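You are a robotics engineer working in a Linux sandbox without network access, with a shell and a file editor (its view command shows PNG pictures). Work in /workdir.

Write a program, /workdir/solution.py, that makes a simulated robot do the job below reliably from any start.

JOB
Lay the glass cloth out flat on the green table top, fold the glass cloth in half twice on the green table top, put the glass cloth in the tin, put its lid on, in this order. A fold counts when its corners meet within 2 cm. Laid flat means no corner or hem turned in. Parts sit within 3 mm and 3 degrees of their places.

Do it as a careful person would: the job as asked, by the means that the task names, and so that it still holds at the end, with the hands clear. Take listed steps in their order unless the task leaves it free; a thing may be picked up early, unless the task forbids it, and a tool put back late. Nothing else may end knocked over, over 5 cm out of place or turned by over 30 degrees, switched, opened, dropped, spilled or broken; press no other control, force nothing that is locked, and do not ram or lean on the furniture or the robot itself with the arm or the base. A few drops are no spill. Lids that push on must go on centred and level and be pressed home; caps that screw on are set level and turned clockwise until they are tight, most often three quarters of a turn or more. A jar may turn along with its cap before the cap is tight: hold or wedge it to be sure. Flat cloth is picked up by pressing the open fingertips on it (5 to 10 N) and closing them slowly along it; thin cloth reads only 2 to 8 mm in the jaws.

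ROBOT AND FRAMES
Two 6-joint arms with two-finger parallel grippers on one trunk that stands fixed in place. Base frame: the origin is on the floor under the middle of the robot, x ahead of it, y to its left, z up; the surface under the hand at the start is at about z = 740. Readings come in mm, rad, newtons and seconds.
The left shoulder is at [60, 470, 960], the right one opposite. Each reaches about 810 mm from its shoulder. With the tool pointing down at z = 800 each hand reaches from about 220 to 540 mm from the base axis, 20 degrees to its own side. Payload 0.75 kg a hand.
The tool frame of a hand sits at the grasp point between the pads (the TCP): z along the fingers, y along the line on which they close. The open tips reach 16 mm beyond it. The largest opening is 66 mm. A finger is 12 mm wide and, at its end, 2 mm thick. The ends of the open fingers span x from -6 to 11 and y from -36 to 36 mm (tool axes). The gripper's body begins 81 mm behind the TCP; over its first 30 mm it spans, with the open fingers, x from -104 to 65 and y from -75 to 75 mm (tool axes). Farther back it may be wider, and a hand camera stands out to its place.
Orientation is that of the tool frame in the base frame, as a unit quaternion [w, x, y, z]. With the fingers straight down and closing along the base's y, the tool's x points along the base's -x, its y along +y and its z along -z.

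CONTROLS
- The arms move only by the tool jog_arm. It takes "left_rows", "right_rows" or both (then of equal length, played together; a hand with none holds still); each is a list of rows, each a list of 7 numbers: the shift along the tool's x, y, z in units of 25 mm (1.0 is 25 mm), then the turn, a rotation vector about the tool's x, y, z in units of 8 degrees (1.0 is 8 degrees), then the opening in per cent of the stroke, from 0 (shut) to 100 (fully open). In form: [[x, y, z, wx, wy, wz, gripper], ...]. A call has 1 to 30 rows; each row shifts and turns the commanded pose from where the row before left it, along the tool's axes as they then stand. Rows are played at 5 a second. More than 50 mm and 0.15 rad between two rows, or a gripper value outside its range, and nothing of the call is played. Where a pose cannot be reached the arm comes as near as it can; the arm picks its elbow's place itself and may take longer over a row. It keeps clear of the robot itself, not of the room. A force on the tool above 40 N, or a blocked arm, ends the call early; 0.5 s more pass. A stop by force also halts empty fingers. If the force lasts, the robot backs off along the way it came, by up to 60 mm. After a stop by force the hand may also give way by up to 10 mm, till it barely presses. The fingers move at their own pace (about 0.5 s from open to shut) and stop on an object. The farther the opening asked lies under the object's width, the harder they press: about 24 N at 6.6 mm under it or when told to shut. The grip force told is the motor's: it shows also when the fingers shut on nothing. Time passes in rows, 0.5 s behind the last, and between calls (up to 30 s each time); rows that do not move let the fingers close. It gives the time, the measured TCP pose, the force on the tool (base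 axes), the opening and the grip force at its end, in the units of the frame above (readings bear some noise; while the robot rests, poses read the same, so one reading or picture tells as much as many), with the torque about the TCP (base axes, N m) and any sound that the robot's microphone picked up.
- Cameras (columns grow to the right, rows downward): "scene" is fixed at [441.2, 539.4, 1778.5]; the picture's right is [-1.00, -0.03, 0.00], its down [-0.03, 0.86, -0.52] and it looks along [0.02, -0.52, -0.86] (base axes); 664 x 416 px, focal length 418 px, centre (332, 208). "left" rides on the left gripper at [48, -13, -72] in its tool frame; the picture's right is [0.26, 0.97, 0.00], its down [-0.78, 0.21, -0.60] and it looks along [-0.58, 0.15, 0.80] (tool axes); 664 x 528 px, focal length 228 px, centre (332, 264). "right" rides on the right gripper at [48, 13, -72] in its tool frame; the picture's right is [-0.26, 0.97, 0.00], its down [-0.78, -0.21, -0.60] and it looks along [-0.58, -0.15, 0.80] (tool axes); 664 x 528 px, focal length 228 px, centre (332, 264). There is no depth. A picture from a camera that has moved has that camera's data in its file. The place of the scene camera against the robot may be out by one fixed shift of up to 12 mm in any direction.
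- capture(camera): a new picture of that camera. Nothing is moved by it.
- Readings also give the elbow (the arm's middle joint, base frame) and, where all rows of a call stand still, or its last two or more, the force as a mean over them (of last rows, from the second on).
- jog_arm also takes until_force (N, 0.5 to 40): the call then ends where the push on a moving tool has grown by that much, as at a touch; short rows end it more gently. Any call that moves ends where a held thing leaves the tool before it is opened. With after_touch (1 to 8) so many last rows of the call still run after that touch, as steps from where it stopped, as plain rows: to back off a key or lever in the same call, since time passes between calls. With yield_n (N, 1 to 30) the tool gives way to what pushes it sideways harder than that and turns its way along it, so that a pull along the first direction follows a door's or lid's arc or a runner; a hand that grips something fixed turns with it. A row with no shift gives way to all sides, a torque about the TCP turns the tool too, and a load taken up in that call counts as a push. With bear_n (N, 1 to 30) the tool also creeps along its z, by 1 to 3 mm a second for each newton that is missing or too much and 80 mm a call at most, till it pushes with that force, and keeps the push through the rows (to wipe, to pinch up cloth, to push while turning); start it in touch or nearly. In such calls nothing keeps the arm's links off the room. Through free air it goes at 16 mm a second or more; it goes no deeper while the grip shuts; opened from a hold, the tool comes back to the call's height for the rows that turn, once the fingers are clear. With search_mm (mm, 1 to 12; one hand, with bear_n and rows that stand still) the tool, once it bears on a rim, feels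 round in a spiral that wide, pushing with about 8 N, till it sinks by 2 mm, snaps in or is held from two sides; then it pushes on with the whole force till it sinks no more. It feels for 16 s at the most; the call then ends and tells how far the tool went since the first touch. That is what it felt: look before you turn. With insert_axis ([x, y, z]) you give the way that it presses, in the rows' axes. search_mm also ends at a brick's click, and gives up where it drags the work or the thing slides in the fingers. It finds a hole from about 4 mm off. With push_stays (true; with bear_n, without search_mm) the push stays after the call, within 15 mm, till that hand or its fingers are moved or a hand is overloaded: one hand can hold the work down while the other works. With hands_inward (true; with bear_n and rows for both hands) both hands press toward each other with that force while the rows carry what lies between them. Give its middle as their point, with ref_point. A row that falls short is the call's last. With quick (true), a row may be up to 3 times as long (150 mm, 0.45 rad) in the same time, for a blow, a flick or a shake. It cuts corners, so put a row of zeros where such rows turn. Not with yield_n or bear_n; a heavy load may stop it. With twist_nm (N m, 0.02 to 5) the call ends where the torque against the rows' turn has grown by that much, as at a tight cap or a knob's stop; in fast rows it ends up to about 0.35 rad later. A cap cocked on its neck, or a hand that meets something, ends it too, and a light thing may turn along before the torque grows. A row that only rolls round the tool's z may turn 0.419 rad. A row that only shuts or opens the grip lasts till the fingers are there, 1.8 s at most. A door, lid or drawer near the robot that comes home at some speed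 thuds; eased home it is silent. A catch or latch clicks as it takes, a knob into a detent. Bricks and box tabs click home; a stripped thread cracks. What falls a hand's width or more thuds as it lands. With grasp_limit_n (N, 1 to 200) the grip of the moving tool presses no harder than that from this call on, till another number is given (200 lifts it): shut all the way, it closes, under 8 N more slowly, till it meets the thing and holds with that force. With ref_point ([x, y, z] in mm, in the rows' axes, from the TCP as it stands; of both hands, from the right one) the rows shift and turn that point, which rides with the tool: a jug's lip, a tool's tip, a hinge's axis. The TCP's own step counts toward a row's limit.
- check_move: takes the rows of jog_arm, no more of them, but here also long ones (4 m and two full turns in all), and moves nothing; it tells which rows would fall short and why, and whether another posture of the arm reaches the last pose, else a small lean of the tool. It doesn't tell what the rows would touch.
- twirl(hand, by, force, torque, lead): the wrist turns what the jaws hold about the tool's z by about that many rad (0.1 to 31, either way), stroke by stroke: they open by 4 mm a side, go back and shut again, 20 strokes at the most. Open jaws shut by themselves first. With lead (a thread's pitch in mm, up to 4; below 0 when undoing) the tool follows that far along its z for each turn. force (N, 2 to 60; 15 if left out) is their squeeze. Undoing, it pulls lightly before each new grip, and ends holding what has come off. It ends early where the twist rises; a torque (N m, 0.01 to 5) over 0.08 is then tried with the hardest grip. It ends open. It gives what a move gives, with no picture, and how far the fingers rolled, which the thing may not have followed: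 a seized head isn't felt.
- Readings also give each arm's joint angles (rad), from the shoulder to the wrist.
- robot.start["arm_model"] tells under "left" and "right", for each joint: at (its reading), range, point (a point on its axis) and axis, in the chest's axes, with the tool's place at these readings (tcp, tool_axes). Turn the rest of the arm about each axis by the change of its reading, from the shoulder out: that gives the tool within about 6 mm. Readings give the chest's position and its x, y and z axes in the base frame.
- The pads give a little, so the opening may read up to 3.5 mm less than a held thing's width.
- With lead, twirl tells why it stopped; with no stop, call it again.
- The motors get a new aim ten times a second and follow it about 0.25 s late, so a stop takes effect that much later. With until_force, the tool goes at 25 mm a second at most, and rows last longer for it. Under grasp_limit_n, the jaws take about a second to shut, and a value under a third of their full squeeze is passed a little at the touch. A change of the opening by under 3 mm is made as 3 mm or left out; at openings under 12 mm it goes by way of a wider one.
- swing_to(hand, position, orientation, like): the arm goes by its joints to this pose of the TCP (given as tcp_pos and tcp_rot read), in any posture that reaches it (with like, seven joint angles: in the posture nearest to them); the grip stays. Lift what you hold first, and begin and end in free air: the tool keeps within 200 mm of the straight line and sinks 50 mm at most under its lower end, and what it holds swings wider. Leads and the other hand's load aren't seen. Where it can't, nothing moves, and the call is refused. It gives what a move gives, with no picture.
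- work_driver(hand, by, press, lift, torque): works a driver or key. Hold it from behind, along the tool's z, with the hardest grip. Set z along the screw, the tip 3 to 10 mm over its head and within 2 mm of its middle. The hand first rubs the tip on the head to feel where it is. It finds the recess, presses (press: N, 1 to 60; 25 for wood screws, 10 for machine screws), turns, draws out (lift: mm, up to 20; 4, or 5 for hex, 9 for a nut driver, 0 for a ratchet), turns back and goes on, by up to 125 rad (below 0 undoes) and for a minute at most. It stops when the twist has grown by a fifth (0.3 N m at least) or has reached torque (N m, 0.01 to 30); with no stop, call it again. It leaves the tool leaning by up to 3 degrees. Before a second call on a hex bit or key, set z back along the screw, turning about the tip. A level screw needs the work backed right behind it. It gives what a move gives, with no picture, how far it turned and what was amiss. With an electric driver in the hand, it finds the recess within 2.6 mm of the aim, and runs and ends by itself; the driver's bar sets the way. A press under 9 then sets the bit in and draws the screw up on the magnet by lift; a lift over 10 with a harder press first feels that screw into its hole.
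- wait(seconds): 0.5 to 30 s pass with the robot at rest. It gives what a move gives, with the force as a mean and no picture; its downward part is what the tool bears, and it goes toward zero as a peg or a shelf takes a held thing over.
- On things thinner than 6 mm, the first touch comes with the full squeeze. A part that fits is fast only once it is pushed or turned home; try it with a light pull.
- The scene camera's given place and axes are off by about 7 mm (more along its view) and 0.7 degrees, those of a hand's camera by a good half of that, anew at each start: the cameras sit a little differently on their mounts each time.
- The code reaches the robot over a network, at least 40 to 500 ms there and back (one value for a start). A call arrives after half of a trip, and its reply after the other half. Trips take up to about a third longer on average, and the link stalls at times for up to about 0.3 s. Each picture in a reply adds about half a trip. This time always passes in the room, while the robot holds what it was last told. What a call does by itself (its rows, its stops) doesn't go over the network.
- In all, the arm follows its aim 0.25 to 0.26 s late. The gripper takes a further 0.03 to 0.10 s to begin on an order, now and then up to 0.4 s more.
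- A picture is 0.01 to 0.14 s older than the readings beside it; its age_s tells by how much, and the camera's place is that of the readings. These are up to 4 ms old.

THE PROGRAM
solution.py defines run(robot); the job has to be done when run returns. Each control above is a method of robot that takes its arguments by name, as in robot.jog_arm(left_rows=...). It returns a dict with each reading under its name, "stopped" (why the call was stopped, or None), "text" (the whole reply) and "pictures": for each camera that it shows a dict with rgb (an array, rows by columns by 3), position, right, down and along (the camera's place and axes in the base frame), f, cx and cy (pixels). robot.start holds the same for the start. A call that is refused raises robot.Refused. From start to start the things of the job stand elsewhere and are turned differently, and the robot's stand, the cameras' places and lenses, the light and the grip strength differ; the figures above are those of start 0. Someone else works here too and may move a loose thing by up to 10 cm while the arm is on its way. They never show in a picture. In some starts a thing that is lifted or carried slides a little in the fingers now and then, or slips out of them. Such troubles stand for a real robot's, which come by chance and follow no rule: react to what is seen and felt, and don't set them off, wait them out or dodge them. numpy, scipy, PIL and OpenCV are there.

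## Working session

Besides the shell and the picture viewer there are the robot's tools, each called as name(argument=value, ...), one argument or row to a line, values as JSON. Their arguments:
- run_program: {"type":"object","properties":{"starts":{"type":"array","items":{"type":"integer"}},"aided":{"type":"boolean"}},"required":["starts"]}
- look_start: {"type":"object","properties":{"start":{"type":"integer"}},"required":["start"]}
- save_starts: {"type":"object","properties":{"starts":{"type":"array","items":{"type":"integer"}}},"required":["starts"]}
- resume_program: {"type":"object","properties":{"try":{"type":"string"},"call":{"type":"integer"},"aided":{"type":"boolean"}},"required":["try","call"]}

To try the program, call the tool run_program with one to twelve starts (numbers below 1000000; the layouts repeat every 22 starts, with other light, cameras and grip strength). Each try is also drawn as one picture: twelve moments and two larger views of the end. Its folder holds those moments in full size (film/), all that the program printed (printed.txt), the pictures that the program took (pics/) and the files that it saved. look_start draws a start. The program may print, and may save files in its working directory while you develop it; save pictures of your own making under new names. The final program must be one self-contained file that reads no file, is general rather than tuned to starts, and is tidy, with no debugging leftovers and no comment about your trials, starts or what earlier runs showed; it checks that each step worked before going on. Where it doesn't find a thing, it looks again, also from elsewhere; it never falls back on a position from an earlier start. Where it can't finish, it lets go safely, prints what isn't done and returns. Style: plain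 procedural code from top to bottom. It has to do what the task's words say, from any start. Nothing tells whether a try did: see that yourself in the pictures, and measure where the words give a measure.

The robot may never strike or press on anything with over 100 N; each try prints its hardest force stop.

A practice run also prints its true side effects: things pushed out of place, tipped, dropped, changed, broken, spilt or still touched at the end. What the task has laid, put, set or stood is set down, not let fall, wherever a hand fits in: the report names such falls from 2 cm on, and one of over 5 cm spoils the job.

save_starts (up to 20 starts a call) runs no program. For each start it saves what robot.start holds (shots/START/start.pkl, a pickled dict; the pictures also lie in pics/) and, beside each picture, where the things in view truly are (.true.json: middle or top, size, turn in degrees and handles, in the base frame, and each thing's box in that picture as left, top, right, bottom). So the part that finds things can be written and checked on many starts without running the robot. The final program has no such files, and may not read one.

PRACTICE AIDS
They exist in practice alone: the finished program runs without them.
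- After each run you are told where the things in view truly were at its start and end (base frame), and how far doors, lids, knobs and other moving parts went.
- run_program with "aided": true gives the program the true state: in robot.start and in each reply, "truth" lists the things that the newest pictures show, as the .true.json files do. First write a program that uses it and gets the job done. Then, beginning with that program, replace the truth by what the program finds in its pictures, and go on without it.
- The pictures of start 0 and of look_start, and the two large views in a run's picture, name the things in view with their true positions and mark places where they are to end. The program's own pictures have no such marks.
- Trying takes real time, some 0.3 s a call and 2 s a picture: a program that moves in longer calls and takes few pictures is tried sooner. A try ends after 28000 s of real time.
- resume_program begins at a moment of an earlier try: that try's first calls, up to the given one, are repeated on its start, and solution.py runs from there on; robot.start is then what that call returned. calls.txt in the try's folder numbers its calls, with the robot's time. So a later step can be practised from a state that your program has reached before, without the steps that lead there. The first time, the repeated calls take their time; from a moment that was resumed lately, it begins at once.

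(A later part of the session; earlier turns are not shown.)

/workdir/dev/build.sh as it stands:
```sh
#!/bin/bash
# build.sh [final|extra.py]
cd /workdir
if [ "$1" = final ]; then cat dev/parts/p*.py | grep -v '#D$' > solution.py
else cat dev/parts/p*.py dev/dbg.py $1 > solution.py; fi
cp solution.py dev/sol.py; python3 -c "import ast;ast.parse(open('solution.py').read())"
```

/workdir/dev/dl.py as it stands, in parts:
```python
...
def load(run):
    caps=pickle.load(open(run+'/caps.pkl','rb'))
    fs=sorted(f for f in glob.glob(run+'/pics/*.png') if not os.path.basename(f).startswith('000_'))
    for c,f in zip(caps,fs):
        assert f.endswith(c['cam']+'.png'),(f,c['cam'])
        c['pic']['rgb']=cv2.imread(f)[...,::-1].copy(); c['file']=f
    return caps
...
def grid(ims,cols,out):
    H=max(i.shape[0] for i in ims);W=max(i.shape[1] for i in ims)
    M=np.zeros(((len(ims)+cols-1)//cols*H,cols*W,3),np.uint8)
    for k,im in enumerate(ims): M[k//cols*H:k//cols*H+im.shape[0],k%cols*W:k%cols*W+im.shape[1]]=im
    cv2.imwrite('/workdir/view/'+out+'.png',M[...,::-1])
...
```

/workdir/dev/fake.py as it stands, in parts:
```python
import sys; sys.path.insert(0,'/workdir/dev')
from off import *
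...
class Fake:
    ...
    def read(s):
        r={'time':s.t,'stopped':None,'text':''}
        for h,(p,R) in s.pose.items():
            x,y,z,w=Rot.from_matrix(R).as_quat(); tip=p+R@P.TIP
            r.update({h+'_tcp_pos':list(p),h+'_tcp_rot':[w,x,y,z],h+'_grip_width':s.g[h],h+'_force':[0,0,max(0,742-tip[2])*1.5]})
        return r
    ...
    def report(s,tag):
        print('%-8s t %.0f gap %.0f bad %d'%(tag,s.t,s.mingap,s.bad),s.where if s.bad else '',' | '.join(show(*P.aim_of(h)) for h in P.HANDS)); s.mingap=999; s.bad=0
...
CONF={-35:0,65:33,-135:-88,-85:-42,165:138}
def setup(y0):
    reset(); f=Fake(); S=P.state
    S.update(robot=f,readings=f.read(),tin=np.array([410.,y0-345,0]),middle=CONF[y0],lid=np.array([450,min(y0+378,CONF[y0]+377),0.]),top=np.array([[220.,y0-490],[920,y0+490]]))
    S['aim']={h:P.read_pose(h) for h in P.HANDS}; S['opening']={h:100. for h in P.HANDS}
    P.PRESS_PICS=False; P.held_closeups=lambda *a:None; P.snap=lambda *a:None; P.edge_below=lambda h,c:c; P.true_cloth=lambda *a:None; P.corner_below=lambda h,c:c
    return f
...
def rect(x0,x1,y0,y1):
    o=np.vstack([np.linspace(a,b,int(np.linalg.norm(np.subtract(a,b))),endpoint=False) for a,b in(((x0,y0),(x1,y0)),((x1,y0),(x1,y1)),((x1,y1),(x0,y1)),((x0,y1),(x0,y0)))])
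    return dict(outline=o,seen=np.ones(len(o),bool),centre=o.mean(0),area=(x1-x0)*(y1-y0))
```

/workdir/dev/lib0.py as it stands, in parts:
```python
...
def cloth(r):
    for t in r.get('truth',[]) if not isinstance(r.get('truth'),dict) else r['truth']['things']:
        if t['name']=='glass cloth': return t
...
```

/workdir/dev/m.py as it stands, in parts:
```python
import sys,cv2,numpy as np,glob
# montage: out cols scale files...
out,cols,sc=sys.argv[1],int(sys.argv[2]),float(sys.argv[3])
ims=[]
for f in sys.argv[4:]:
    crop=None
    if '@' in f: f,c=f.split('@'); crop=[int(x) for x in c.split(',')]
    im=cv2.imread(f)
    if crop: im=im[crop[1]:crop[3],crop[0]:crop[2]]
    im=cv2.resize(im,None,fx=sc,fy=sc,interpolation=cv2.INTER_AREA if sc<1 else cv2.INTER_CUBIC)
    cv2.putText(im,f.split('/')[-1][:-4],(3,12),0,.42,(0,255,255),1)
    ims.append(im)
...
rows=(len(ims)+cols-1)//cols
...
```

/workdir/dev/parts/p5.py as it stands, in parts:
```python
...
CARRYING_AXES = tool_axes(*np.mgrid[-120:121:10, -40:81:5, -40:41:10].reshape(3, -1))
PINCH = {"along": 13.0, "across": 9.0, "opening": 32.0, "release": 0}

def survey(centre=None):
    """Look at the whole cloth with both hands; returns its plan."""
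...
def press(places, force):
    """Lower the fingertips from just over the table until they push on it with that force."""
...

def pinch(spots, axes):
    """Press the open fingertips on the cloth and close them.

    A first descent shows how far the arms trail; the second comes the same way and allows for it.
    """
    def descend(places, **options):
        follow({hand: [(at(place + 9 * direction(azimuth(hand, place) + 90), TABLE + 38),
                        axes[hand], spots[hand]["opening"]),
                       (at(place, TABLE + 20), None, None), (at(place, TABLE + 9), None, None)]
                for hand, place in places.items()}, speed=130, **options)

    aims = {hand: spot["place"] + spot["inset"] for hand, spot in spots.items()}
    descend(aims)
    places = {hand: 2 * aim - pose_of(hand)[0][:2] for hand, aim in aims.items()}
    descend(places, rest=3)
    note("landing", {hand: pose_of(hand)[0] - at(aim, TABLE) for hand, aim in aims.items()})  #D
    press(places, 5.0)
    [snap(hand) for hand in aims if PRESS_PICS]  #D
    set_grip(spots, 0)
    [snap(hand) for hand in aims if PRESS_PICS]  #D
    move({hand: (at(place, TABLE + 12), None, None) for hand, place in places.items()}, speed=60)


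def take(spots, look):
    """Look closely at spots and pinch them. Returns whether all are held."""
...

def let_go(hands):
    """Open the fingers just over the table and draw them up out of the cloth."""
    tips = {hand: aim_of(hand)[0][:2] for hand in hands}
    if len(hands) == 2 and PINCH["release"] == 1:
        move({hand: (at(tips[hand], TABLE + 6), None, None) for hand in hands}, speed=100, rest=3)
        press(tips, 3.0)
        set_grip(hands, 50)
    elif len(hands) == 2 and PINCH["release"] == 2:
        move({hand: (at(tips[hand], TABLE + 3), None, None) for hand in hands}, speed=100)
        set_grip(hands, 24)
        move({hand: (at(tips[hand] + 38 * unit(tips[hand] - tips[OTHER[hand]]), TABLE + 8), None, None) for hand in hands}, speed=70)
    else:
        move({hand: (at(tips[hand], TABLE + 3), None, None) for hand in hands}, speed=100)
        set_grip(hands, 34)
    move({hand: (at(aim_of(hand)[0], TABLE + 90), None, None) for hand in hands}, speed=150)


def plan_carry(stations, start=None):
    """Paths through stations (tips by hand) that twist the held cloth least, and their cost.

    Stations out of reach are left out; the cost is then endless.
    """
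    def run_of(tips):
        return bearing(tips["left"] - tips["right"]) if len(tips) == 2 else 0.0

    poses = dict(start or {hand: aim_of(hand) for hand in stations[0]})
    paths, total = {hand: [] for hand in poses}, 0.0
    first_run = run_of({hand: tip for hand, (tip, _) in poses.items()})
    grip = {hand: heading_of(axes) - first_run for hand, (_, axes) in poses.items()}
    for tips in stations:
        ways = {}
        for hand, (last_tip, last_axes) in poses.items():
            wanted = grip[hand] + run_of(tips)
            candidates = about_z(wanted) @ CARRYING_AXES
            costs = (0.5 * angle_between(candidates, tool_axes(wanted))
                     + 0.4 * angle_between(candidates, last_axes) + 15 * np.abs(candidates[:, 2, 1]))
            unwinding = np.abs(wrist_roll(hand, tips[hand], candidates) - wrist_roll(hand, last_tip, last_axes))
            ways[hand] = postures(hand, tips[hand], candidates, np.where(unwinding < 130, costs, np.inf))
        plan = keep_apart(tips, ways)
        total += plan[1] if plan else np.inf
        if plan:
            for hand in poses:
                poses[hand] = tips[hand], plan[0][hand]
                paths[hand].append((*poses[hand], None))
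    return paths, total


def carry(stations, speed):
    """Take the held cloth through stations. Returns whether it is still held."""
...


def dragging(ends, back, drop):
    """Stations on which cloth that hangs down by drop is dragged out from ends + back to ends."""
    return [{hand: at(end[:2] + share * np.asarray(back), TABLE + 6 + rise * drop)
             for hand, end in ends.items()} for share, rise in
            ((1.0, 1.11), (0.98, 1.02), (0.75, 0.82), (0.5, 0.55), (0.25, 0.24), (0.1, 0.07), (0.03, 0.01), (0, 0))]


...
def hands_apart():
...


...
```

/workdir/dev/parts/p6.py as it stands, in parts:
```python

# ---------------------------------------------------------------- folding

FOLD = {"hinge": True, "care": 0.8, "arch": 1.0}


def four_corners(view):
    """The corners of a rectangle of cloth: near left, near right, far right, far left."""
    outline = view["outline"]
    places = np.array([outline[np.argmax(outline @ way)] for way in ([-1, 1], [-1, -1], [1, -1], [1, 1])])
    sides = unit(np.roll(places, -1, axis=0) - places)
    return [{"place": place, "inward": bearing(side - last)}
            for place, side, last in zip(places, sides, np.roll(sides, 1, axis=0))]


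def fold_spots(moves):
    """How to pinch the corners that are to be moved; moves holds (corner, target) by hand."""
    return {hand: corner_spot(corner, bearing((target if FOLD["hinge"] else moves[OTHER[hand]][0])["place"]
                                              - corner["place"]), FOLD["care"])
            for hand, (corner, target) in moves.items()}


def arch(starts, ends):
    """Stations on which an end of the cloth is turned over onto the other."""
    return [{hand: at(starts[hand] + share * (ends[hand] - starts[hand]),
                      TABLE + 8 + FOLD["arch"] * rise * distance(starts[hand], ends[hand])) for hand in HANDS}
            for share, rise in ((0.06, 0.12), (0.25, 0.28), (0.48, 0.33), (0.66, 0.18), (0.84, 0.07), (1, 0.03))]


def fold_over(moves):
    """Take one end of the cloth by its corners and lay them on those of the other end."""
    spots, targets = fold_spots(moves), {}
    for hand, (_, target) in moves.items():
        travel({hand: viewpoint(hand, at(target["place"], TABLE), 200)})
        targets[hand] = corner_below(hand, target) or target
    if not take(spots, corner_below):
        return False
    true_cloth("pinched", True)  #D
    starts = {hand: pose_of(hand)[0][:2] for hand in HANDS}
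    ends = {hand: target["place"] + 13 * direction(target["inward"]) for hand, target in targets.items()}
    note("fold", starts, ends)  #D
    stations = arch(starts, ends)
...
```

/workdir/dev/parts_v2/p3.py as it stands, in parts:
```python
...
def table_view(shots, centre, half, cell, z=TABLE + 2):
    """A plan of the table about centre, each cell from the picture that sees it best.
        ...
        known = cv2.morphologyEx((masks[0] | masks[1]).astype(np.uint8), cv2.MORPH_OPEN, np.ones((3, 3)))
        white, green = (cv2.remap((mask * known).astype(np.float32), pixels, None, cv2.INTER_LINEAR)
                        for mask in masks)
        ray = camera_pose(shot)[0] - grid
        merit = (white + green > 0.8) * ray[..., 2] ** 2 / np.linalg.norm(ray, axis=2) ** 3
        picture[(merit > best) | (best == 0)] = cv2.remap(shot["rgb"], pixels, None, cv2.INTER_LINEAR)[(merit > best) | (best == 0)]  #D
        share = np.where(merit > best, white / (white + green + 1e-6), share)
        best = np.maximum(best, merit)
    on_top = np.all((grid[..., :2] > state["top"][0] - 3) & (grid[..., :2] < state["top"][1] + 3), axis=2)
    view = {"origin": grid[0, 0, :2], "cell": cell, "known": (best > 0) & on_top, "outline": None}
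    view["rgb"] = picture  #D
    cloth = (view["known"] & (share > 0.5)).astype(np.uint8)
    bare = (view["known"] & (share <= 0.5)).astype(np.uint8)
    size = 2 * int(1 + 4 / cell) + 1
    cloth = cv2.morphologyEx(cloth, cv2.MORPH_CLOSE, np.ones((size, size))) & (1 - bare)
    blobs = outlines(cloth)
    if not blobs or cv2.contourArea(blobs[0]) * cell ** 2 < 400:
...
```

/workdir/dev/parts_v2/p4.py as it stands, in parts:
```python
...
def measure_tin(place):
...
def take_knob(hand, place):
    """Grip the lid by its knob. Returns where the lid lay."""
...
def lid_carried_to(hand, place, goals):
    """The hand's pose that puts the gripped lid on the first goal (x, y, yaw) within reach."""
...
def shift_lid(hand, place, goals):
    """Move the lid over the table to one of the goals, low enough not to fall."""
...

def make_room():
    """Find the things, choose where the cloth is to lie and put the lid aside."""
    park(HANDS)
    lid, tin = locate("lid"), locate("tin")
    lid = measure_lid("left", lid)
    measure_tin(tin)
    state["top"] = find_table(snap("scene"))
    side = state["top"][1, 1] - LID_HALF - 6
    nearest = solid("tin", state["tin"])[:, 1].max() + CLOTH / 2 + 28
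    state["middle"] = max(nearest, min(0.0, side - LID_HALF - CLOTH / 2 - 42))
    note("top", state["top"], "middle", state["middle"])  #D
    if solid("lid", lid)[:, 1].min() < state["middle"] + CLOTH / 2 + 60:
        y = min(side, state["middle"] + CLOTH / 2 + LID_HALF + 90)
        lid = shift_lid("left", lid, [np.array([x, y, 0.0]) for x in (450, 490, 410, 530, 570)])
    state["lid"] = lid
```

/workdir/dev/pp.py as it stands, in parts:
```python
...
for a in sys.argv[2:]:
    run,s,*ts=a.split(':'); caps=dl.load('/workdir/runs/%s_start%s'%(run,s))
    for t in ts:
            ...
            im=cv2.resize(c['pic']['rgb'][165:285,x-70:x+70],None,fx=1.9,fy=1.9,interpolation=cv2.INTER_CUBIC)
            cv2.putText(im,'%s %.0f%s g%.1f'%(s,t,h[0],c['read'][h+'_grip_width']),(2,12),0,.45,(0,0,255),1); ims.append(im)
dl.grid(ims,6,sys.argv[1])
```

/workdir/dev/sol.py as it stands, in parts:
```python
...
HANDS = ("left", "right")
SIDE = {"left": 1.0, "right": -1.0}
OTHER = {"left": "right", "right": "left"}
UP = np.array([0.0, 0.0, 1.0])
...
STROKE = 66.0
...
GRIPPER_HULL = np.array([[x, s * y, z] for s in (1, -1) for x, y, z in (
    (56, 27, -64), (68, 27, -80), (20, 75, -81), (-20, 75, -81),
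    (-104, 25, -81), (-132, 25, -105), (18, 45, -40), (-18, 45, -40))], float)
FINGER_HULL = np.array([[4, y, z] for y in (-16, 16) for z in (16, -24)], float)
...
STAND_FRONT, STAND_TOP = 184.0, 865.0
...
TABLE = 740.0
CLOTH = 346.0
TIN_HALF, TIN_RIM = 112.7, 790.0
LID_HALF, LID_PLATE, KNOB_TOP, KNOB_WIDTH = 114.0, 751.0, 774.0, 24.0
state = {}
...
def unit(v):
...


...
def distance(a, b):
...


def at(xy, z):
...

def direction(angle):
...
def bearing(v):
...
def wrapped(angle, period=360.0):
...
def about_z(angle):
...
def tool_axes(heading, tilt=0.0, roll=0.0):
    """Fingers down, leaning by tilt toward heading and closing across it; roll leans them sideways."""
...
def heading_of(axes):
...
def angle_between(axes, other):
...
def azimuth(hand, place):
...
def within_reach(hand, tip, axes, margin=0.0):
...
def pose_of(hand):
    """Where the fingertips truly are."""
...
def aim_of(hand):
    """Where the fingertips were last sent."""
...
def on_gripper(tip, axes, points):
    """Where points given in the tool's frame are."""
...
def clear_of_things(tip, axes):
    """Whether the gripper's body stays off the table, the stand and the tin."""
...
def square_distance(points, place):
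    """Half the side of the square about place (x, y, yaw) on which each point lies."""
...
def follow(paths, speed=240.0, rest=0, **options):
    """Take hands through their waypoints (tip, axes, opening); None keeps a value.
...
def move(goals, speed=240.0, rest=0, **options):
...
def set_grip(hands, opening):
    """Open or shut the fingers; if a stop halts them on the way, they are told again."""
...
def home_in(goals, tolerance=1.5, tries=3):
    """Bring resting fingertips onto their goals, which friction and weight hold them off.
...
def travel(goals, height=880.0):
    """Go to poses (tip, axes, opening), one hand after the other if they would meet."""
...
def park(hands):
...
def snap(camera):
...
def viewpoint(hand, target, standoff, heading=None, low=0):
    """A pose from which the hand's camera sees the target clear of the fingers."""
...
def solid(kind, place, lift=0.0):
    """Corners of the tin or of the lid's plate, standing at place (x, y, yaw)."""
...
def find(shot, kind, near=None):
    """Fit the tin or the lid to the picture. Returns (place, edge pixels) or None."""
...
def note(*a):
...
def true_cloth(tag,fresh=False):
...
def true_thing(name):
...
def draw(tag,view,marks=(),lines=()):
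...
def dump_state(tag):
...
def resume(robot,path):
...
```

```bash
cd /workdir; python3 - <<'EOF'
def edit(p):
    global s,path; path=p; s=open(p).read()
def save(): open(path,'w').write(s)
def rep(a,b):
    global s
    assert s.count(a)==1,(s.count(a),a); s=s.replace(a,b)
def block(start,end,new):
    global s
    i=s.index(start); j=s.index(end,i) if end else len(s); s=s[:i]+new+s[j:]
edit('dev/parts/p5.py')
rep('''    set_grip(spots, 0)
''','''    close_slowly(spots)
''')
rep('''def pinch(spots, axes):''','''def close_slowly(spots):
    """Close the fingers a little with each row, so that the cloth rises between them."""
    if PINCH["pace"]:  #D
        count = int(max(spot["opening"] for spot in spots.values()) - 12) // PINCH["pace"]
        follow({hand: [(aim_of(hand)[0] - 0.15 * step * UP, None, opening)
                       for step, opening in enumerate(np.linspace(spot["opening"], 13, count + 1)[1:], 1)]
                for hand, spot in spots.items()})
    set_grip(spots, 0)


def pinch(spots, axes):''')
rep('"release": 0}','"release": 0, "pace": 4, "force": 5.0}')
rep('press(places, 5.0)','press(places, PINCH["force"])')
block('def let_go','def plan_carry','''def let_go(hands, floor=TABLE):
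    """Open the fingers just over the table and draw them up out of the cloth."""
    move({hand: (at(aim_of(hand)[0], floor + 4 + 17 * abs(aim_of(hand)[1][2, 1])), None, None)
          for hand in hands}, speed=100)
    set_grip(hands, 34)
    move({hand: (at(aim_of(hand)[0], floor + 90), None, None) for hand in hands}, speed=150)


''')
rep('''def dragging(ends, back, drop):''','''def dragging(ends, back, drop, floor=TABLE):''')
rep('''np.asarray(back), TABLE + 6 + rise * drop)''','''np.asarray(back), floor + 7 + rise * drop)''')
save()
edit('dev/parts/p3.py')
rep('''(grid[..., :2] > state["top"][0] - 3)''','''(grid[..., :2] > state["top"][0] + 4)''')
save()
edit('dev/parts/p4.py')
block('''    if solid("lid", lid)[:, 1].min() <''',None,'''    y = min(side, state["middle"] + CLOTH / 2 + LID_HALF + 130)
    if solid("lid", lid)[:, 1].min() < max(state["middle"], 50) + CLOTH / 2 + 60:
        lid = shift_lid("left", lid, [np.array([x, y, 0.0]) for x in (590, 570, 550, 530, 490)])
    state["lid"] = lid
''')
rep('''solid("tin", state["tin"])[:, 1].max() + CLOTH / 2 + 28''','''beside_tin() + CLOTH / 2 + 28''')
rep('''def make_room():''','''def beside_tin():
    """The y at which the free part of the table begins."""
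    return solid("tin", state["tin"])[:, 1].max()


def make_room():''')
save()
open('dev/parts/p6.py','w').write('''
# ---------------------------------------------------------------- folding

FOLD = {"opening": [32.0, 44.0], "inset": [12.0, 15.0]}


def rectangle(view, angle):
    """The corners of a rectangle of cloth whose far side lies toward about that bearing.

    They are the near left, near right, far right and far left one.
    """
    outline = view["outline"]
    return np.array([outline[np.argmax(outline @ direction(angle + turn))] for turn in (135, 225, 315, 45)])


def edge_spot(first, second, opening, inset):
    """How to pinch the middle of an edge that runs counter-clockwise from first to second."""
    inward = bearing(second - first) + 90
    return {"place": (first + second) / 2, "inward": inward, "closing": inward + 90, "care": 2.0,
            "opening": opening, "inset": inset * direction(inward)}


def fold_along(spots, centre, line, way):
    """Lift the cloth by both ends of its middle line and drag it out doubled.

    It comes to lie about centre, dragged toward the bearing way with the hands abreast along line.
    """
    if not take(spots, edge_below):
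        return False
    tips = {hand: pose_of(hand)[0][:2] for hand in HANDS}
    span = hands_apart()
    carry([{hand: at(tips[hand], TABLE + 60) for hand in HANDS}], 80)
    true_cloth("tent", True); [snap(hand) for hand in HANDS]  #D
    ends = {hand: centre + (CLOTH / 4 - 10) * direction(way) + SIDE[hand] * span / 2 * direction(line)
            for hand in HANDS}
    stations = dragging(ends, -(CLOTH / 2 + 40) * direction(way), CLOTH / 2 + 5)
    halfway = {hand: (at(tips[hand], TABLE + 205) + stations[0][hand]) / 2 for hand in HANDS}
    carry([{hand: at(tips[hand], TABLE + z) for hand in HANDS} for z in (130, 205)] + [halfway] + stations[:1], 120)
    true_cloth("fold hang", True); [snap(hand) for hand in HANDS]  #D
    held = carry(stations[1:], 140)
    let_go(HANDS)
    return held


def strip_place():
    """Where the cloth lies after one fold: askew, so that both hands get at its middle line."""
    return np.array([408.0, max(50.0, beside_tin() + 222)])


def pad_place():
    """Where the cloth lies after two folds."""
    return np.array([370.0, max(-30.0, beside_tin() + 125)])


def first_fold(view):
    near_left, near_right, far_right, far_left = rectangle(view, 0)
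    grip = FOLD["opening"][0], FOLD["inset"][0]
    spots = {"left": edge_spot(far_left, near_left, *grip), "right": edge_spot(near_right, far_right, *grip)}
    return fold_along(spots, strip_place(), 120, 210)


def second_fold(view):
    near_left, near_right, far_right, far_left = rectangle(view, 30)
    grip = FOLD["opening"][1], FOLD["inset"][1]
    spots = {"left": edge_spot(far_right, far_left, *grip), "right": edge_spot(near_left, near_right, *grip)}
    return fold_along(spots, pad_place(), 85, -5)
''')
open('dev/parts/p7.py','w').write('''
# ---------------------------------------------------------------- into the tin

TIN_FLOOR = 744.0
PAD = {"opening": 54.0, "inset": 48.0}


def put_in_tin(view):
    """Pinch all layers where the corners meet and drag the folded cloth out along the tin's diagonal."""
    corners = rectangle(view, -5)
    inward = bearing(corners[2] - corners[0])
    spot = {"place": corners[0], "inward": inward, "closing": inward, "care": 1.5,
            "opening": PAD["opening"], "inset": PAD["inset"] * direction(inward)}
    park(["left"])
    measure_tin(state["tin"])
    if not take({"right": spot}, corner_below):
        return False
    tip, axes = aim_of("right")
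    drop = CLOTH / np.sqrt(2) - PAD["inset"]
    high = TIN_RIM + drop + 45
    carry([{"right": at(tip[:2] + shift * direction(inward), z)}
           for shift, z in ((5, TABLE + 50), (40, TABLE + 150), (50, high))], 110)
    true_cloth("pad hang", True); snap("right")  #D
    ways = state["tin"][2] + 45 + 90 * np.arange(4)
    grip = heading_of(axes) - inward - 180
    way = min(ways, key=lambda way: abs(wrapped(way + grip - azimuth("right", state["tin"])))
              + 0.3 * abs(wrapped(way - inward - 180)))
    end = state["tin"][:2] + (drop - CLOTH / np.sqrt(8) + 6) * direction(way)
    stations = dragging({"right": end}, -(drop + 18) * direction(way), drop, TIN_FLOOR + 3)
    move({"right": (at(stations[0]["right"], high), tool_axes(way + grip), None)}, speed=130, rest=3)
    true_cloth("over tin", True); snap("right")  #D
    held = carry(stations, 110)
    true_cloth("in tin held", True)  #D
    let_go(["right"], TIN_FLOOR + 4)
    return held


# ---------------------------------------------------------------- putting the lid on

SEATED = 41.0


def put_lid_on():
    park(["right"])
    meeting = np.array([345.0, max(0.0, beside_tin() + LID_HALF + 22), 0.0])
    lid = shift_lid("left", state["lid"], [meeting])
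    park(["left"])
    heading = 45.0
    travel({"right": (at(state["tin"], KNOB_TOP + SEATED + 75), tool_axes(heading), STROKE)}, height=900.0)
    found = find(snap("right"), "tin", state["tin"])
    true_thing("tin")  #D
    tin = found[0] if found else state["tin"]
    lid = take_knob("right", lid)
    found = find(snap("right"), "lid", lid)
    true_thing("tin lid")  #D
    tip, axes = lid_carried_to("right", lid, [tin])
    note("lid", lid, found and found[0], "tin", tin, "tip", tip)  #D
    follow({"right": [(aim_of("right")[0] + 85 * UP, None, None), (tip + 80 * UP, axes, None),
                      (tip + (SEATED + 18) * UP, None, None)]}, speed=150)
    home_in({"right": tip + (SEATED + 14) * UP}, tolerance=1.0, tries=4)
    snap("right"); true_thing("tin lid"); true_thing("tin")  #D
    move({"right": (aim_of("right")[0] - 22 * UP, None, None)}, speed=25, rest=3)
    snap("right"); true_thing("tin lid"); true_thing("tin")  #D
    move({"right": (aim_of("right")[0] - 20 * UP, None, None)}, speed=25, rest=3)
    snap("right"); true_thing("tin lid"); true_thing("tin")  #D
    move({"right": (aim_of("right")[0] + 20 * UP, None, None)}, speed=50)
    set_grip(["right"], STROKE)
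    move({"right": (tip + (SEATED + 90) * UP, None, None)})
    snap("right"); true_thing("tin lid"); true_thing("tin")  #D
    travel({"right": viewpoint("right", at(tin, TIN_RIM), 380)})
    snap("right"); snap("scene")  #D
''')
EOF
cat > dev/x7.py <<'EOF'

FLAT_TRIES=8; PRESS_PICS=True
def round_hook(attempt,faults): return faults
def pairs(tag):
    c=true_cloth(tag,True); d=lambda i,j: round(float(np.linalg.norm(c[i]-c[j])))
    print(tag,'03',d(0,3),'12',d(1,2),'01',d(0,1),'23',d(2,3),'02',d(0,2),'13',d(1,3))
def run(robot):
    resume(robot,'/workdir/runs/013_start9/state_flat.pkl')
    view=table_view([snap(c) for c in HANDS+('scene',)],np.array([425.,-80]),330,1.5)
    first_fold(view); pairs('fold1')
    view=survey(strip_place()); draw('fold1',view); dump_state('fold1')
    second_fold(view); pairs('fold2')
    view=survey(pad_place()); draw('fold2',view); dump_state('fold2')
    put_in_tin(view); pairs('tin')
    travel({"right": viewpoint("right", at(state['tin'], TIN_RIM), 300)}); snap('right'); dump_state('tin')
    put_lid_on()
EOF
sed -i 's/^def strip_place():/def strip_place():/' dev/parts/p6.py
dev/build.sh dev/x7.py; cat > /tmp/t3.py <<'EOF'
import sys,os,time; sys.path.insert(0,'/workdir/dev')
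import fake, sol as S, numpy as np
from fake import *
def turned(c,a,hx,hy):
    v=rect(-hx,hx,-hy,hy); v['outline']=v['outline']@S.about_z(a)[:2,:2].T+c; v['centre']=c; return v
op,ol=S.pinch,S.let_go
def pin(spots,axes):
    op(spots,axes); f.report('pinch')
def lg(h,*a):
    f.report('end'); ol(h,*a)
S.pinch,S.let_go=pin,lg; S.measure_tin=lambda *a:None
for y0 in (-35,-135,65,165):
    f=setup(y0); m=CONF[y0]; t=time.time(); print('==',y0)
    S.state['lid']=np.array([590.,y0+370,0])
    S.first_fold(rect(258,604,m-173,m+173))
    S.second_fold(turned(S.strip_place(),30,86,173))
    S.put_in_tin(turned(S.pad_place(),-5,86,86))
    print('cpu %.1f'%(time.time()-t))
EOF
python3 /tmp/t3.py
```

```text
== -35
pinch    t 12 gap 44 bad 0  (431 161 752) hd -90 tl -0 ro 0 | (431 -161 752) hd 90 tl -0 ro 0
end      t 21 gap 44 bad 0  (261 151 747) hd -60 tl -0 ro 0 | (422 -128 747) hd 110 tl -0 ro 0
pinch    t 38 gap 14 bad 0  (469 86 752) hd 30 tl -4 ro 0 | (347 14 752) hd 30 tl 32 ro 0
end      t 47 gap 37 bad 0  (452 34 747) hd 75 tl -0 ro 0 | (440 -107 747) hd 35 tl 25 ro 0
pinch    t 71 gap 39 bad 2 ('left', array([452.4,  34.1, 920. ]), np.False_) (150 200 930) hd -70 tl -0 ro 0 | (323 26 752) hd 40 tl -0 ro 0
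end      t 84 gap 83 bad 0  (150 200 930) hd -70 tl -0 ro 0 | (391 -361 801) hd 45 tl -0 ro 0
cpu 2.3
== -135
pinch    t 12 gap 43 bad 0  (431 73 752) hd -90 tl -0 ro 0 | (431 -249 752) hd 90 tl -0 ro 0
end      t 22 gap 41 bad 0  (261 151 747) hd -60 tl -0 ro 0 | (422 -128 747) hd 110 tl -0 ro 0
pinch    t 39 gap 14 bad 0  (469 85 752) hd 30 tl -4 ro 0 | (347 14 752) hd 30 tl 32 ro 0
end      t 48 gap 37 bad 0  (452 34 747) hd 75 tl -0 ro 0 | (440 -107 747) hd 35 tl 25 ro 0
pinch    t 72 gap 39 bad 2 ('left', array([452.4,  34.1, 920. ]), np.False_) (150 200 930) hd -70 tl -0 ro 0 | (323 26 752) hd 40 tl -0 ro 0
end      t 85 gap 83 bad 0  (150 200 930) hd -70 tl -0 ro 0 | (391 -461 801) hd 45 tl -0 ro 0
cpu 2.5
== 65
pinch    t 12 gap 44 bad 0  (431 194 752) hd -90 tl -0 ro 0 | (431 -128 752) hd 90 tl -0 ro 0
end      t 21 gap 44 bad 0  (261 156 747) hd -60 tl -0 ro 0 | (422 -123 747) hd 90 tl -0 ro 0
pinch    t 38 gap 17 bad 0  (469 90 752) hd 30 tl -4 ro 0 | (347 19 752) hd 30 tl 32 ro 0
end      t 48 gap 37 bad 0  (452 34 747) hd 75 tl -25 ro 0 | (440 -107 747) hd 35 tl 5 ro 0
pinch    t 69 gap 38 bad 0  (150 200 930) hd -70 tl -0 ro 0 | (323 26 752) hd 40 tl -0 ro 0
end      t 80 gap 83 bad 0  (150 200 930) hd -70 tl -0 ro 0 | (391 -261 801) hd 45 tl -0 ro 0
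cpu 2.4
== 165
pinch    t 12 gap 53 bad 0  (431 299 752) hd -90 tl -0 ro 0 | (431 -23 752) hd 90 tl 4 ro 0
end      t 21 gap 54 bad 0  (261 256 747) hd -60 tl -0 ro 0 | (422 -23 747) hd 70 tl -0 ro 0
pinch    t 39 gap 20 bad 0  (469 190 752) hd 30 tl -4 ro 0 | (347 119 752) hd 30 tl 32 ro 0
end      t 48 gap 34 bad 0  (452 122 747) hd 85 tl -25 ro 0 | (440 -20 747) hd 35 tl 5 ro 0
pinch    t 69 gap -1 bad 0  (150 200 930) hd -70 tl -0 ro 0 | (323 114 752) hd 40 tl 24 ro -0
end      t 81 gap 31 bad 0  (150 200 930) hd -70 tl -0 ro 0 | (391 -161 801) hd 45 tl -0 ro 0
cpu 2.1
```

```bash
cd /workdir; cat > dev/ed.py <<'EOF'
class E:
    def __init__(s,name): s.p='/workdir/dev/'+(name if '/' in name or '.' in name else 'parts/%s.py'%name); s.s=open(s.p).read()
    def __enter__(s): return s
    def __exit__(s,t,*a):
        if t is None: open(s.p,'w').write(s.s)
    def rep(s,a,b):
        assert s.s.count(a)==1,(s.s.count(a),a); s.s=s.s.replace(a,b)
    def block(s,start,end,new):
        i=s.s.index(start); j=s.s.index(end,i) if end else len(s.s); s.s=s.s[:i]+new+s.s[j:]
EOF
PYTHONPATH=dev python3 - <<'EOF'
from ed import E
with E('p1') as e:
    e.block('def clear_of_things','def square_distance','''def clear_of_things(tip, axes):
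    """Whether the gripper stays off the table, the stand and the tin's walls."""
    body, fingers = on_gripper(tip, axes, GRIPPER_HULL), on_gripper(tip, axes, FINGER_HULL)
    blocked = (body[..., 2] < TABLE + 20) | (body[..., 0] < STAND_FRONT) & (body[..., 2] < STAND_TOP)
    blocked = blocked.any(axis=-1)
    for points, inside in ((body, 0), (fingers, TIN_HALF - 12)) if "tin" in state else ():
        off_centre = square_distance(points[..., :2], state["tin"])
        blocked |= ((off_centre > inside) & (off_centre < TIN_HALF + 12)
                    & (points[..., 2] < TIN_RIM + 10)).any(axis=-1)
    return ~blocked


''')
    e.block('def route(','def crowding','''def drawn_in(hand, tip, axes):
    """The tip, or if the arm can't stretch so far, a point that much nearer the shoulder."""
    inward = at(unit(state["shoulder"][hand][:2] - tip[:2]), 0)
    return next((tip + step * inward for step in range(0, 90, 10)
                 if within_reach(hand, tip + step * inward, axes)), tip)


def route(hand, start, goal, height):
    """Waypoints from one pose to another by way of that height."""
    far = distance(goal[0][:2], start[0][:2]) > 60
    rise, over = (drawn_in(hand, at(tip, max(tip[2], height)), axes) if far else tip
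                  for tip, axes in (start[:2], goal[:2]))
    return [(rise, start[1], None), (over, *goal[1:]), goal]


''')
    e.rep("route(poses[hand], goals[hand], height)","route(hand, poses[hand], goals[hand], height)")
    e.rep('''        if not any(follow({hand: route(aim_of(hand), goal, height + extra) for hand, goal in stage.items()})
                   for extra in (0, 30)):''','''        if not any(follow({hand: route(hand, aim_of(hand), goal, height + extra)
                           for hand, goal in stage.items()}) for extra in (0, 30)):''')
with E('p5') as e:
    e.rep('''CARRYING_AXES = tool_axes(*np.mgrid[-120:121:10, -40:81:5, -40:41:10].reshape(3, -1))
''','''CARRYING_ANGLES = np.mgrid[-120:121:10, -40:81:5, -40:41:10].reshape(3, -1)
CARRYING_AXES = tool_axes(*CARRYING_ANGLES)
''')
    e.rep('''            costs = (0.5 * angle_between(candidates, tool_axes(wanted))
                     + 0.4 * angle_between(candidates, last_axes) + 15 * np.abs(candidates[:, 2, 1]))
''','''            costs = (0.4 * angle_between(candidates, tool_axes(wanted)) + [0.35, 0, 0.25] @ np.abs(CARRYING_ANGLES)
                     + 0.25 * angle_between(candidates, last_axes))
''')
    e.rep('''    move({hand: (at(aim_of(hand)[0], floor + 90), None, None) for hand in hands}, speed=150)
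''','''    tips = {hand: at(aim_of(hand)[0], floor + 90) for hand in hands}
    room = {hand: 40 * unit(tips[hand] - tips.get(OTHER[hand], tips[hand])) for hand in hands}
    follow({hand: [(drawn_in(hand, tip, aim_of(hand)[1]), None, None)
                   for tip in (tips[hand] - 40 * UP, tips[hand] + room[hand] * (hands_apart() < 220))]
            for hand in hands}, speed=150)
''')
EOF
dev/build.sh dev/x7.py; python3 /tmp/t3.py
```

```text
== -35
pinch    t 12 gap 44 bad 0  (431 161 752) hd -90 tl -0 ro 0 | (431 -161 752) hd 90 tl -0 ro 0
end      t 21 gap 44 bad 0  (261 151 747) hd -60 tl -0 ro 0 | (422 -128 747) hd 120 tl -0 ro 0
pinch    t 39 gap 15 bad 0  (469 85 752) hd 30 tl -4 ro 0 | (347 15 752) hd 30 tl 32 ro 0
end      t 48 gap 40 bad 0  (452 34 747) hd 85 tl -0 ro 0 | (440 -107 747) hd 85 tl 35 ro 0
pinch    t 70 gap 44 bad 0  (150 200 930) hd -70 tl -0 ro 0 | (323 26 752) hd 40 tl -0 ro 0
end      t 83 gap 82 bad 0  (150 200 930) hd -70 tl -0 ro 0 | (353 -323 754) hd 45 tl -0 ro 0
cpu 2.0
== -135
pinch    t 12 gap 43 bad 0  (431 73 752) hd -90 tl -0 ro 0 | (431 -249 752) hd 90 tl -0 ro 0
end      t 22 gap 44 bad 0  (261 151 747) hd -60 tl -0 ro 0 | (422 -128 747) hd 120 tl -0 ro 0
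pinch    t 39 gap 15 bad 0  (469 85 752) hd 30 tl -4 ro 0 | (347 15 752) hd 30 tl 32 ro 0
end      t 48 gap 40 bad 0  (452 34 747) hd 85 tl -0 ro 0 | (440 -107 747) hd 85 tl 35 ro 0
pinch    t 70 gap 44 bad 0  (150 200 930) hd -70 tl -0 ro 0 | (323 26 752) hd 40 tl -0 ro 0
end      t 84 gap 82 bad 0  (150 200 930) hd -70 tl -0 ro 0 | (353 -423 754) hd 45 tl -0 ro 0
cpu 2.2
== 65
pinch    t 12 gap 44 bad 0  (431 194 752) hd -90 tl -0 ro 0 | (431 -128 752) hd 90 tl -0 ro 0
end      t 21 gap 44 bad 0  (261 156 747) hd -60 tl -0 ro 0 | (422 -123 747) hd 110 tl -0 ro 0
pinch    t 38 gap 14 bad 0  (469 90 752) hd 30 tl -4 ro 0 | (347 19 752) hd 30 tl 32 ro 0
end      t 48 gap 39 bad 0  (452 34 747) hd 85 tl -35 ro 0 | (440 -107 747) hd 85 tl 20 ro 0
pinch    t 70 gap 45 bad 0  (150 200 930) hd -70 tl -0 ro 0 | (323 26 752) hd 40 tl -0 ro 0
end      t 82 gap 82 bad 0  (150 200 930) hd -70 tl -0 ro 0 | (353 -223 754) hd 45 tl -0 ro 0
cpu 2.2
== 165
pinch    t 12 gap 53 bad 0  (431 299 752) hd -90 tl -0 ro 0 | (431 -23 752) hd 90 tl 4 ro 0
end      t 21 gap 54 bad 0  (261 256 747) hd -60 tl -0 ro 0 | (422 -23 747) hd 70 tl -0 ro 0
pinch    t 39 gap 23 bad 0  (469 190 752) hd 30 tl -4 ro 0 | (347 119 752) hd 30 tl 32 ro 0
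end      t 48 gap 39 bad 0  (452 122 747) hd 85 tl -35 ro 0 | (440 -20 747) hd 95 tl 15 ro -10
pinch    t 70 gap -1 bad 0  (150 200 930) hd -70 tl -0 ro 0 | (323 114 752) hd 40 tl 24 ro -0
end      t 83 gap 31 bad 0  (150 200 930) hd -70 tl -0 ro 0 | (353 -123 754) hd 45 tl -0 ro 0
cpu 2.1
```

resume_program(
  try="013_start9",
  call=150,
  aided=true,
)

```text
start 9: the program ran to its end; ended at 427 s after 132 calls; force stops 1, the hardest at 40 N; side effects: none; picture: runs/022_start9/film.png
truly, at the start (base frame, mm): glass cloth middle [476.0, -150.0, 759.0], its own corners [[386.0, -132.0, 741.0], [399.0, -252.0, 741.0], [546.0, -132.0, 741.0], [444.0, -41.0, 741.0]], 24% lying open; green table top top [570.0, -135.0, 740.0], turned 90.0 degrees; tin top [410.0, -480.0, 744.0], turned -90.0 degrees; tin lid middle [408.0, 161.0, 757.0], turned -57.0 degrees; tin middle [410.0, -480.0, 765.0], turned -90.0 degrees
truly, at the end (base frame, mm): green table top top [570.0, -135.0, 740.0], turned 90.0 degrees; tin lid middle [408.0, -479.0, 807.0], turned -174.0 degrees; tin middle [410.0, -480.0, 765.0], turned -90.0 degrees; tube sleeve middle [363.0, 429.0, 775.0], turned -90.0 degrees; tube sleeve middle [411.0, 429.0, 775.0], turned -90.0 degrees; tube sleeve middle [363.0, 475.0, 775.0], turned -90.0 degrees; tube sleeve middle [411.0, 475.0, 775.0], turned -90.0 degrees; blue sample tube middle [459.0, 429.0, 785.0], turned -90.0 degrees; tube sleeve middle [363.0, 521.0, 775.0], turned -90.0 degrees; centrifuge tube rack middle [435.0, 475.0, 755.0], turned -90.0 degrees; red sample tube middle [459.0, 475.0, 785.0], turned -90.0 degrees; tube sleeve middle [411.0, 521.0, 775.0], turned -90.0 degrees
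fold1 03 28 12 43 01 327 23 351 02 351 13 330
fold2 03 35 12 45 01 24 23 10 02 41 13 41
tin 03 28 12 85 01 38 23 97 02 106 13 55
```

```bash
cd /workdir; grep -v '  \.' runs/022_start9/log.txt | grep -v "calibrated\|find\|knob" | cut -c1-170; ls runs/022_start9
```

```text
228.2 edge left [420.6 91.1] [420.7 97.3]
228.2 edge right [427.6 -254.0] [426.9 -258.2]
233.4 landing left=[-1.57 2.19 3.8] right=[-3.8 -1.84 2.98]
235.3 pressed left=([2.59 1.10 3.7] 14.2) right=([-2.04 0.95 1.69] 17.2)
239.0 LOST stopped in row 5 (left hand): the held thing left the tool; the commanded pose is now the measured one ((left [423.1 79.3 757.5] [420.3 82.7 746.4]) (right [43
249.2 TRUE tent open 0.82 top 802.0 ((264 83 744) (290 -262 751) (578 -251 745) (559 101 750))
255.8 TRUE fold hang open 0.11 top 949.0 ((412 243 776) (571 -53 796) (594 -46 776) (424 254 771))
265.7 TRUE fold1 open 0.52 top 765.0 ((374 227 754) (539 -55 741) (582 -56 742) (397 242 757))
271.0 TRUE survey open 0.52 top 765.0 ((374 227 754) (539 -55 741) (582 -56 742) (397 242 757))
271.0 STATE fold1
277.3 edge left [489.7 90.3] [493.6 94.0]
277.3 edge right [338.4 4.2] [332.6 1.86]
282.5 landing left=[-0.31 0.71 4.6] right=[0.93 1.86 6.7]
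284.4 pressed left=([3.6 1.48 4.3] 14.8) right=([1.95 8.5 6.6] 10.6)
294.1 TRUE tent open 0.47 top 787.0 ((384 209 755) (532 -38 741) (576 -27 742) (413 218 757))
300.7 TRUE fold hang open 0.07 top 944.0 ((234 48 764) (234 36 777) (240 77 768) (232 82 791))
310.7 TRUE fold2 open 0.28 top 756.0 ((272 45 746) (293 34 744) (294 79 741) (289 75 749))
316.9 TRUE survey open 0.28 top 756.0 ((272 45 746) (293 34 744) (294 79 741) (289 75 749))
316.9 STATE fold2
324.5 TRUE tin (410.0 -480.0 765.0) -90.0 tilt 0
329.0 corner right [292.0 75.0] place=[291.8 81.9] inward=-59.9 index=387 angles=[103.4 98.4 106.6]
333.6 landing right=[1.63 0.32 5.9]
335.5 pressed right=([-2.62 4.9 5.5] 11.6)
346.1 TRUE pad hang open 0.12 top 1031.0 ((324 12 1001) (331 -2 997) (303 117 778) (351 19 986))
353.5 TRUE over tin open 0.12 top 1046.0 ((460 -573 1026) (467 -587 1022) (464 -470 778) (482 -566 1005))
359.4 TRUE in tin held open 0.23 top 809.0 ((331 -412 749) (346 -419 745) (421 -395 745) (346 -401 750))
364.4 TRUE tin open 0.27 top 797.0 ((318 -407 745) (346 -432 745) (423 -396 745) (327 -381 750))
367.2 STATE tin
373.6 TRUE tin lid (445.0 239.0 757.0) -80.0 tilt 0
386.1 TRUE tin lid (348.0 3.0 757.0) -89.0 tilt 0
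392.5 TRUE tin (410.0 -480.0 765.0) -90.0 tilt 0
396.7 TRUE tin lid (348.0 3.0 757.0) -89.0 tilt 0
401.7 TRUE tin lid (347.0 3.0 757.0) -89.0 tilt 0
401.7 lid [344.9 3.6 85.2] [344.2 3.3 85.5] tin [409.1 -482.1 84.2] tip [407.6 -481.1 755.2]
411.9 TRUE tin lid (410.0 -481.0 807.0) -174.0 tilt 0
411.9 TRUE tin (410.0 -480.0 765.0) -90.0 tilt 0
414.8 TRUE tin lid (414.0 -479.0 807.0) -174.0 tilt 0
414.8 TRUE tin (410.0 -480.0 765.0) -90.0 tilt 0
416.8 LOST stopped in row 3 (right hand): the force on the tool passed its limit at 40 N (the readings are from after the stop); the commanded pose is now the measured on
416.8 TRUE tin lid (414.0 -479.0 807.0) -174.0 tilt 0
416.8 TRUE tin (410.0 -480.0 765.0) -90.0 tilt 0
421.7 TRUE tin lid (408.0 -479.0 807.0) -174.0 tilt 0
421.7 TRUE tin (410.0 -480.0 765.0) -90.0 tilt 0
calls.txt
caps.pkl
d001_edgel.png
d002_edger.png
d003_fold1.png
d004_edgel.png
d005_edger.png
d006_fold2.png
d007_hoverr.png
film
film.png
log.txt
pics
printed.txt
solution.py
state_fold1.pkl
state_fold2.pkl
state_tin.pkl
```

```bash
cd /workdir; ls runs/022_start9/pics/*.png | sed 's/.*\///' | tr '\n' ' '; sed -n '/pressed left=(\[2.59/,/TRUE tent/p' runs/022_start9/log.txt | cut -c1-150; cat > dev/cp.py <<'EOF'
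# cp.py out cols scale run:start:time+cam[:...]  first picture of that camera at or after the time
import sys; sys.path.insert(0,'/workdir/dev')
import dl,cv2,numpy as np
ims=[]; sc=float(sys.argv[3])
for a in sys.argv[4:]:
    run,s,*ts=a.split(':'); caps=dl.load('/workdir/runs/%s_start%s'%(run,s))
    for t in ts:
        h={'l':'left','r':'right','s':'scene'}[t[-1]]
        c=[c for c in caps if c['cam']==h and c['read']['time']>=float(t[:-1])-.06][0]; im=c['pic']['rgb']
        im=cv2.resize(im[30:300,200:540],(664,528),interpolation=cv2.INTER_CUBIC) if h=='scene' else im
        im=cv2.resize(im,None,fx=sc,fy=sc,interpolation=cv2.INTER_AREA)
        cv2.putText(im,'%s %.0f%s'%(s,c['read']['time'],h[0]),(2,12),0,.45,(255,255,0),1); ims.append(im)
dl.grid(ims,int(sys.argv[2]),sys.argv[1])
EOF
python3 dev/cp.py b 4 .6 022:9:249l:249r:294l:294r:346s:346r:353r:367r; python3 dev/m.py a 3 1 runs/022_start9/d00[367]*.png; python3 dev/pp.py c 022:9:234l:234r:283l:283r:334r
```

```text
180_scene.png 181_left.png 182_right.png 183_scene.png 187_left.png 188_right.png 193_left.png 194_right.png 197_left.png 198_right.png 202_scene.png 203_left.png 204_right.png 206_scene.png 207_left.png 208_right.png 213_scene.png 217_left.png 218_right.png 219_scene.png 221_left.png 222_right.png 226_left.png 227_right.png 231_left.png 232_right.png 235_scene.png 236_left.png 237_right.png 239_scene.png 240_left.png 241_right.png 246_scene.png 248_left.png 249_right.png 250_scene.png 253_right.png 255_right.png 260_right.png 263_right.png 266_scene.png 267_right.png 269_scene.png 270_right.png 272_scene.png 276_scene.png 278_right.png 281_left.png 290_left.png 293_right.png 295_right.png 299_right.png 306_right.png 308_right.png 310_right.png 314_right.png 317_right.png 318_scene.png 235.3 pressed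 left=([2.59 1.10 3.7] 14.2) right=([-2.04 0.95 1.69] 17.2)
239.0 LOST stopped in row 5 (left hand): the held thing left the tool; the commanded pose is now the measured one ((left [423.1 79.3 757.5] [420.3 82.
239.0   . l [423.1 78.2 743.5] lag [0.00 0.00 0.00] hd -89 tl 1 ro 0 F [0.80 -2.20 2.90] g 11.3 w54
239.0   . r [430.7 -243.3 742.3] lag [0.00 0.00 0.00] hd 91 tl 0 ro -0 F [-1.90 -0.10 5.6] g 11.3 w54
245.3   . l [422.8 77.8 744.5] lag [-0.35 -0.40 1.00] hd -89 tl 1 ro 0 F [-0.70 2.20 0.60] g 2.40 w87
245.3   . r [431.4 -242.0 742.6] lag [0.68 1.24 0.29] hd 91 tl 0 ro -1 F [0.30 1.10 1.20] g 2.20 w87
247.5   . l [420.0 80.3 746.6] lag [-0.24 -1.55 -5.4] hd -89 tl 1 ro 0 F [5.7 -7.9 -3.4] g 2.40 w100
247.5   . r [430.2 -243.0 746.8] lag [0.07 3.1 -5.2] hd 91 tl 0 ro -1 F [3.8 4.5 -2.40] g 2.20 w100
249.2   . l [414.2 83.3 787.4] lag [-5.8 3.0 -12.6] hd -89 tl -1 ro -1 F [0.40 -0.80 -2.90] g 2.40 w105
249.2   . r [424.5 -243.8 791.7] lag [-5.7 -0.80 -8.3] hd 91 tl -0 ro 1 F [0.80 1.00 -2.80] g 2.20 w105
249.2 TRUE tent open 0.82 top 802.0 ((264 83 744) (290 -262 751) (578 -251 745) (559 101 750))Traceback (most recent call last):
  File "/workdir/dev/cp.py", line 6, in <module>
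    run,s,*ts=a.split(':'); caps=dl.load('/workdir/runs/%s_start%s'%(run,s))
                                 ~~~~~~~^^^^^^^^^^^^^^^^^^^^^^^^^^^^^^^^^^^^
  File "/workdir/dev/dl.py", line 7, in load
    assert f.endswith(c['cam']+'.png'),(f,c['cam'])
           ~~~~~~~~~~^^^^^^^^^^^^^^^^^
AssertionError: ('/workdir/runs/022_start9/pics/180_scene.png', 'left')
Traceback (most recent call last):
  File "/workdir/dev/pp.py", line 5, in <module>
    run,s,*ts=a.split(':'); caps=dl.load('/workdir/runs/%s_start%s'%(run,s))
                                 ~~~~~~~^^^^^^^^^^^^^^^^^^^^^^^^^^^^^^^^^^^^
  File "/workdir/dev/dl.py", line 7, in load
    assert f.endswith(c['cam']+'.png'),(f,c['cam'])
           ~~~~~~~~~~^^^^^^^^^^^^^^^^^
AssertionError: ('/workdir/runs/022_start9/pics/180_scene.png', 'left')
```

View /workdir/view/a.png

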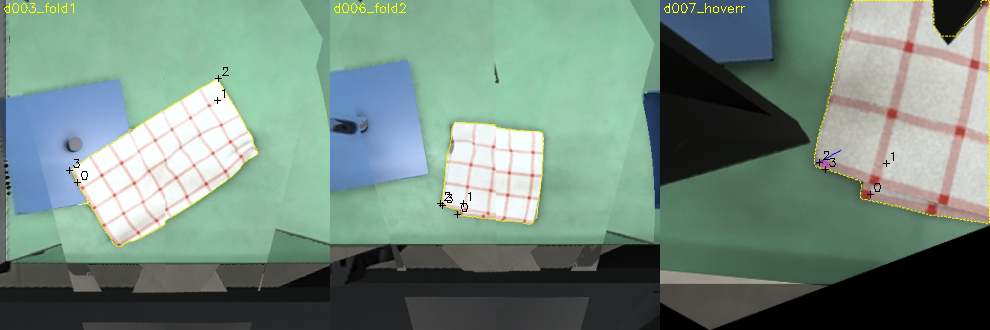

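```bash
cd /workdir; PYTHONPATH=dev python3 - <<'EOF'
from ed import E
with E('dl.py') as e:
    e.rep("    for c,f in zip(caps,fs):","    if [f.split('_')[-1][:-4] for f in fs[:len(caps)]]!=[c['cam'] for c in caps]: fs=fs[len(fs)-len(caps):]\n    for c,f in zip(caps,fs):")
EOF
python3 dev/cp.py b 4 .6 022:9:249l:249r:294l:294r:346s:346r:353r:367r; python3 dev/pp.py c 022:9:234l:234r:283l:283r:334r; python3 -c "
import cv2,numpy as np
a=cv2.imread('view/b.png'); b=cv2.imread('view/c.png'); w=min(a.shape[1],b.shape[1]); cv2.imwrite('view/a.png',np.vstack([a[:,:w],b[:,:w]]))"
```

```text
(no output)
```

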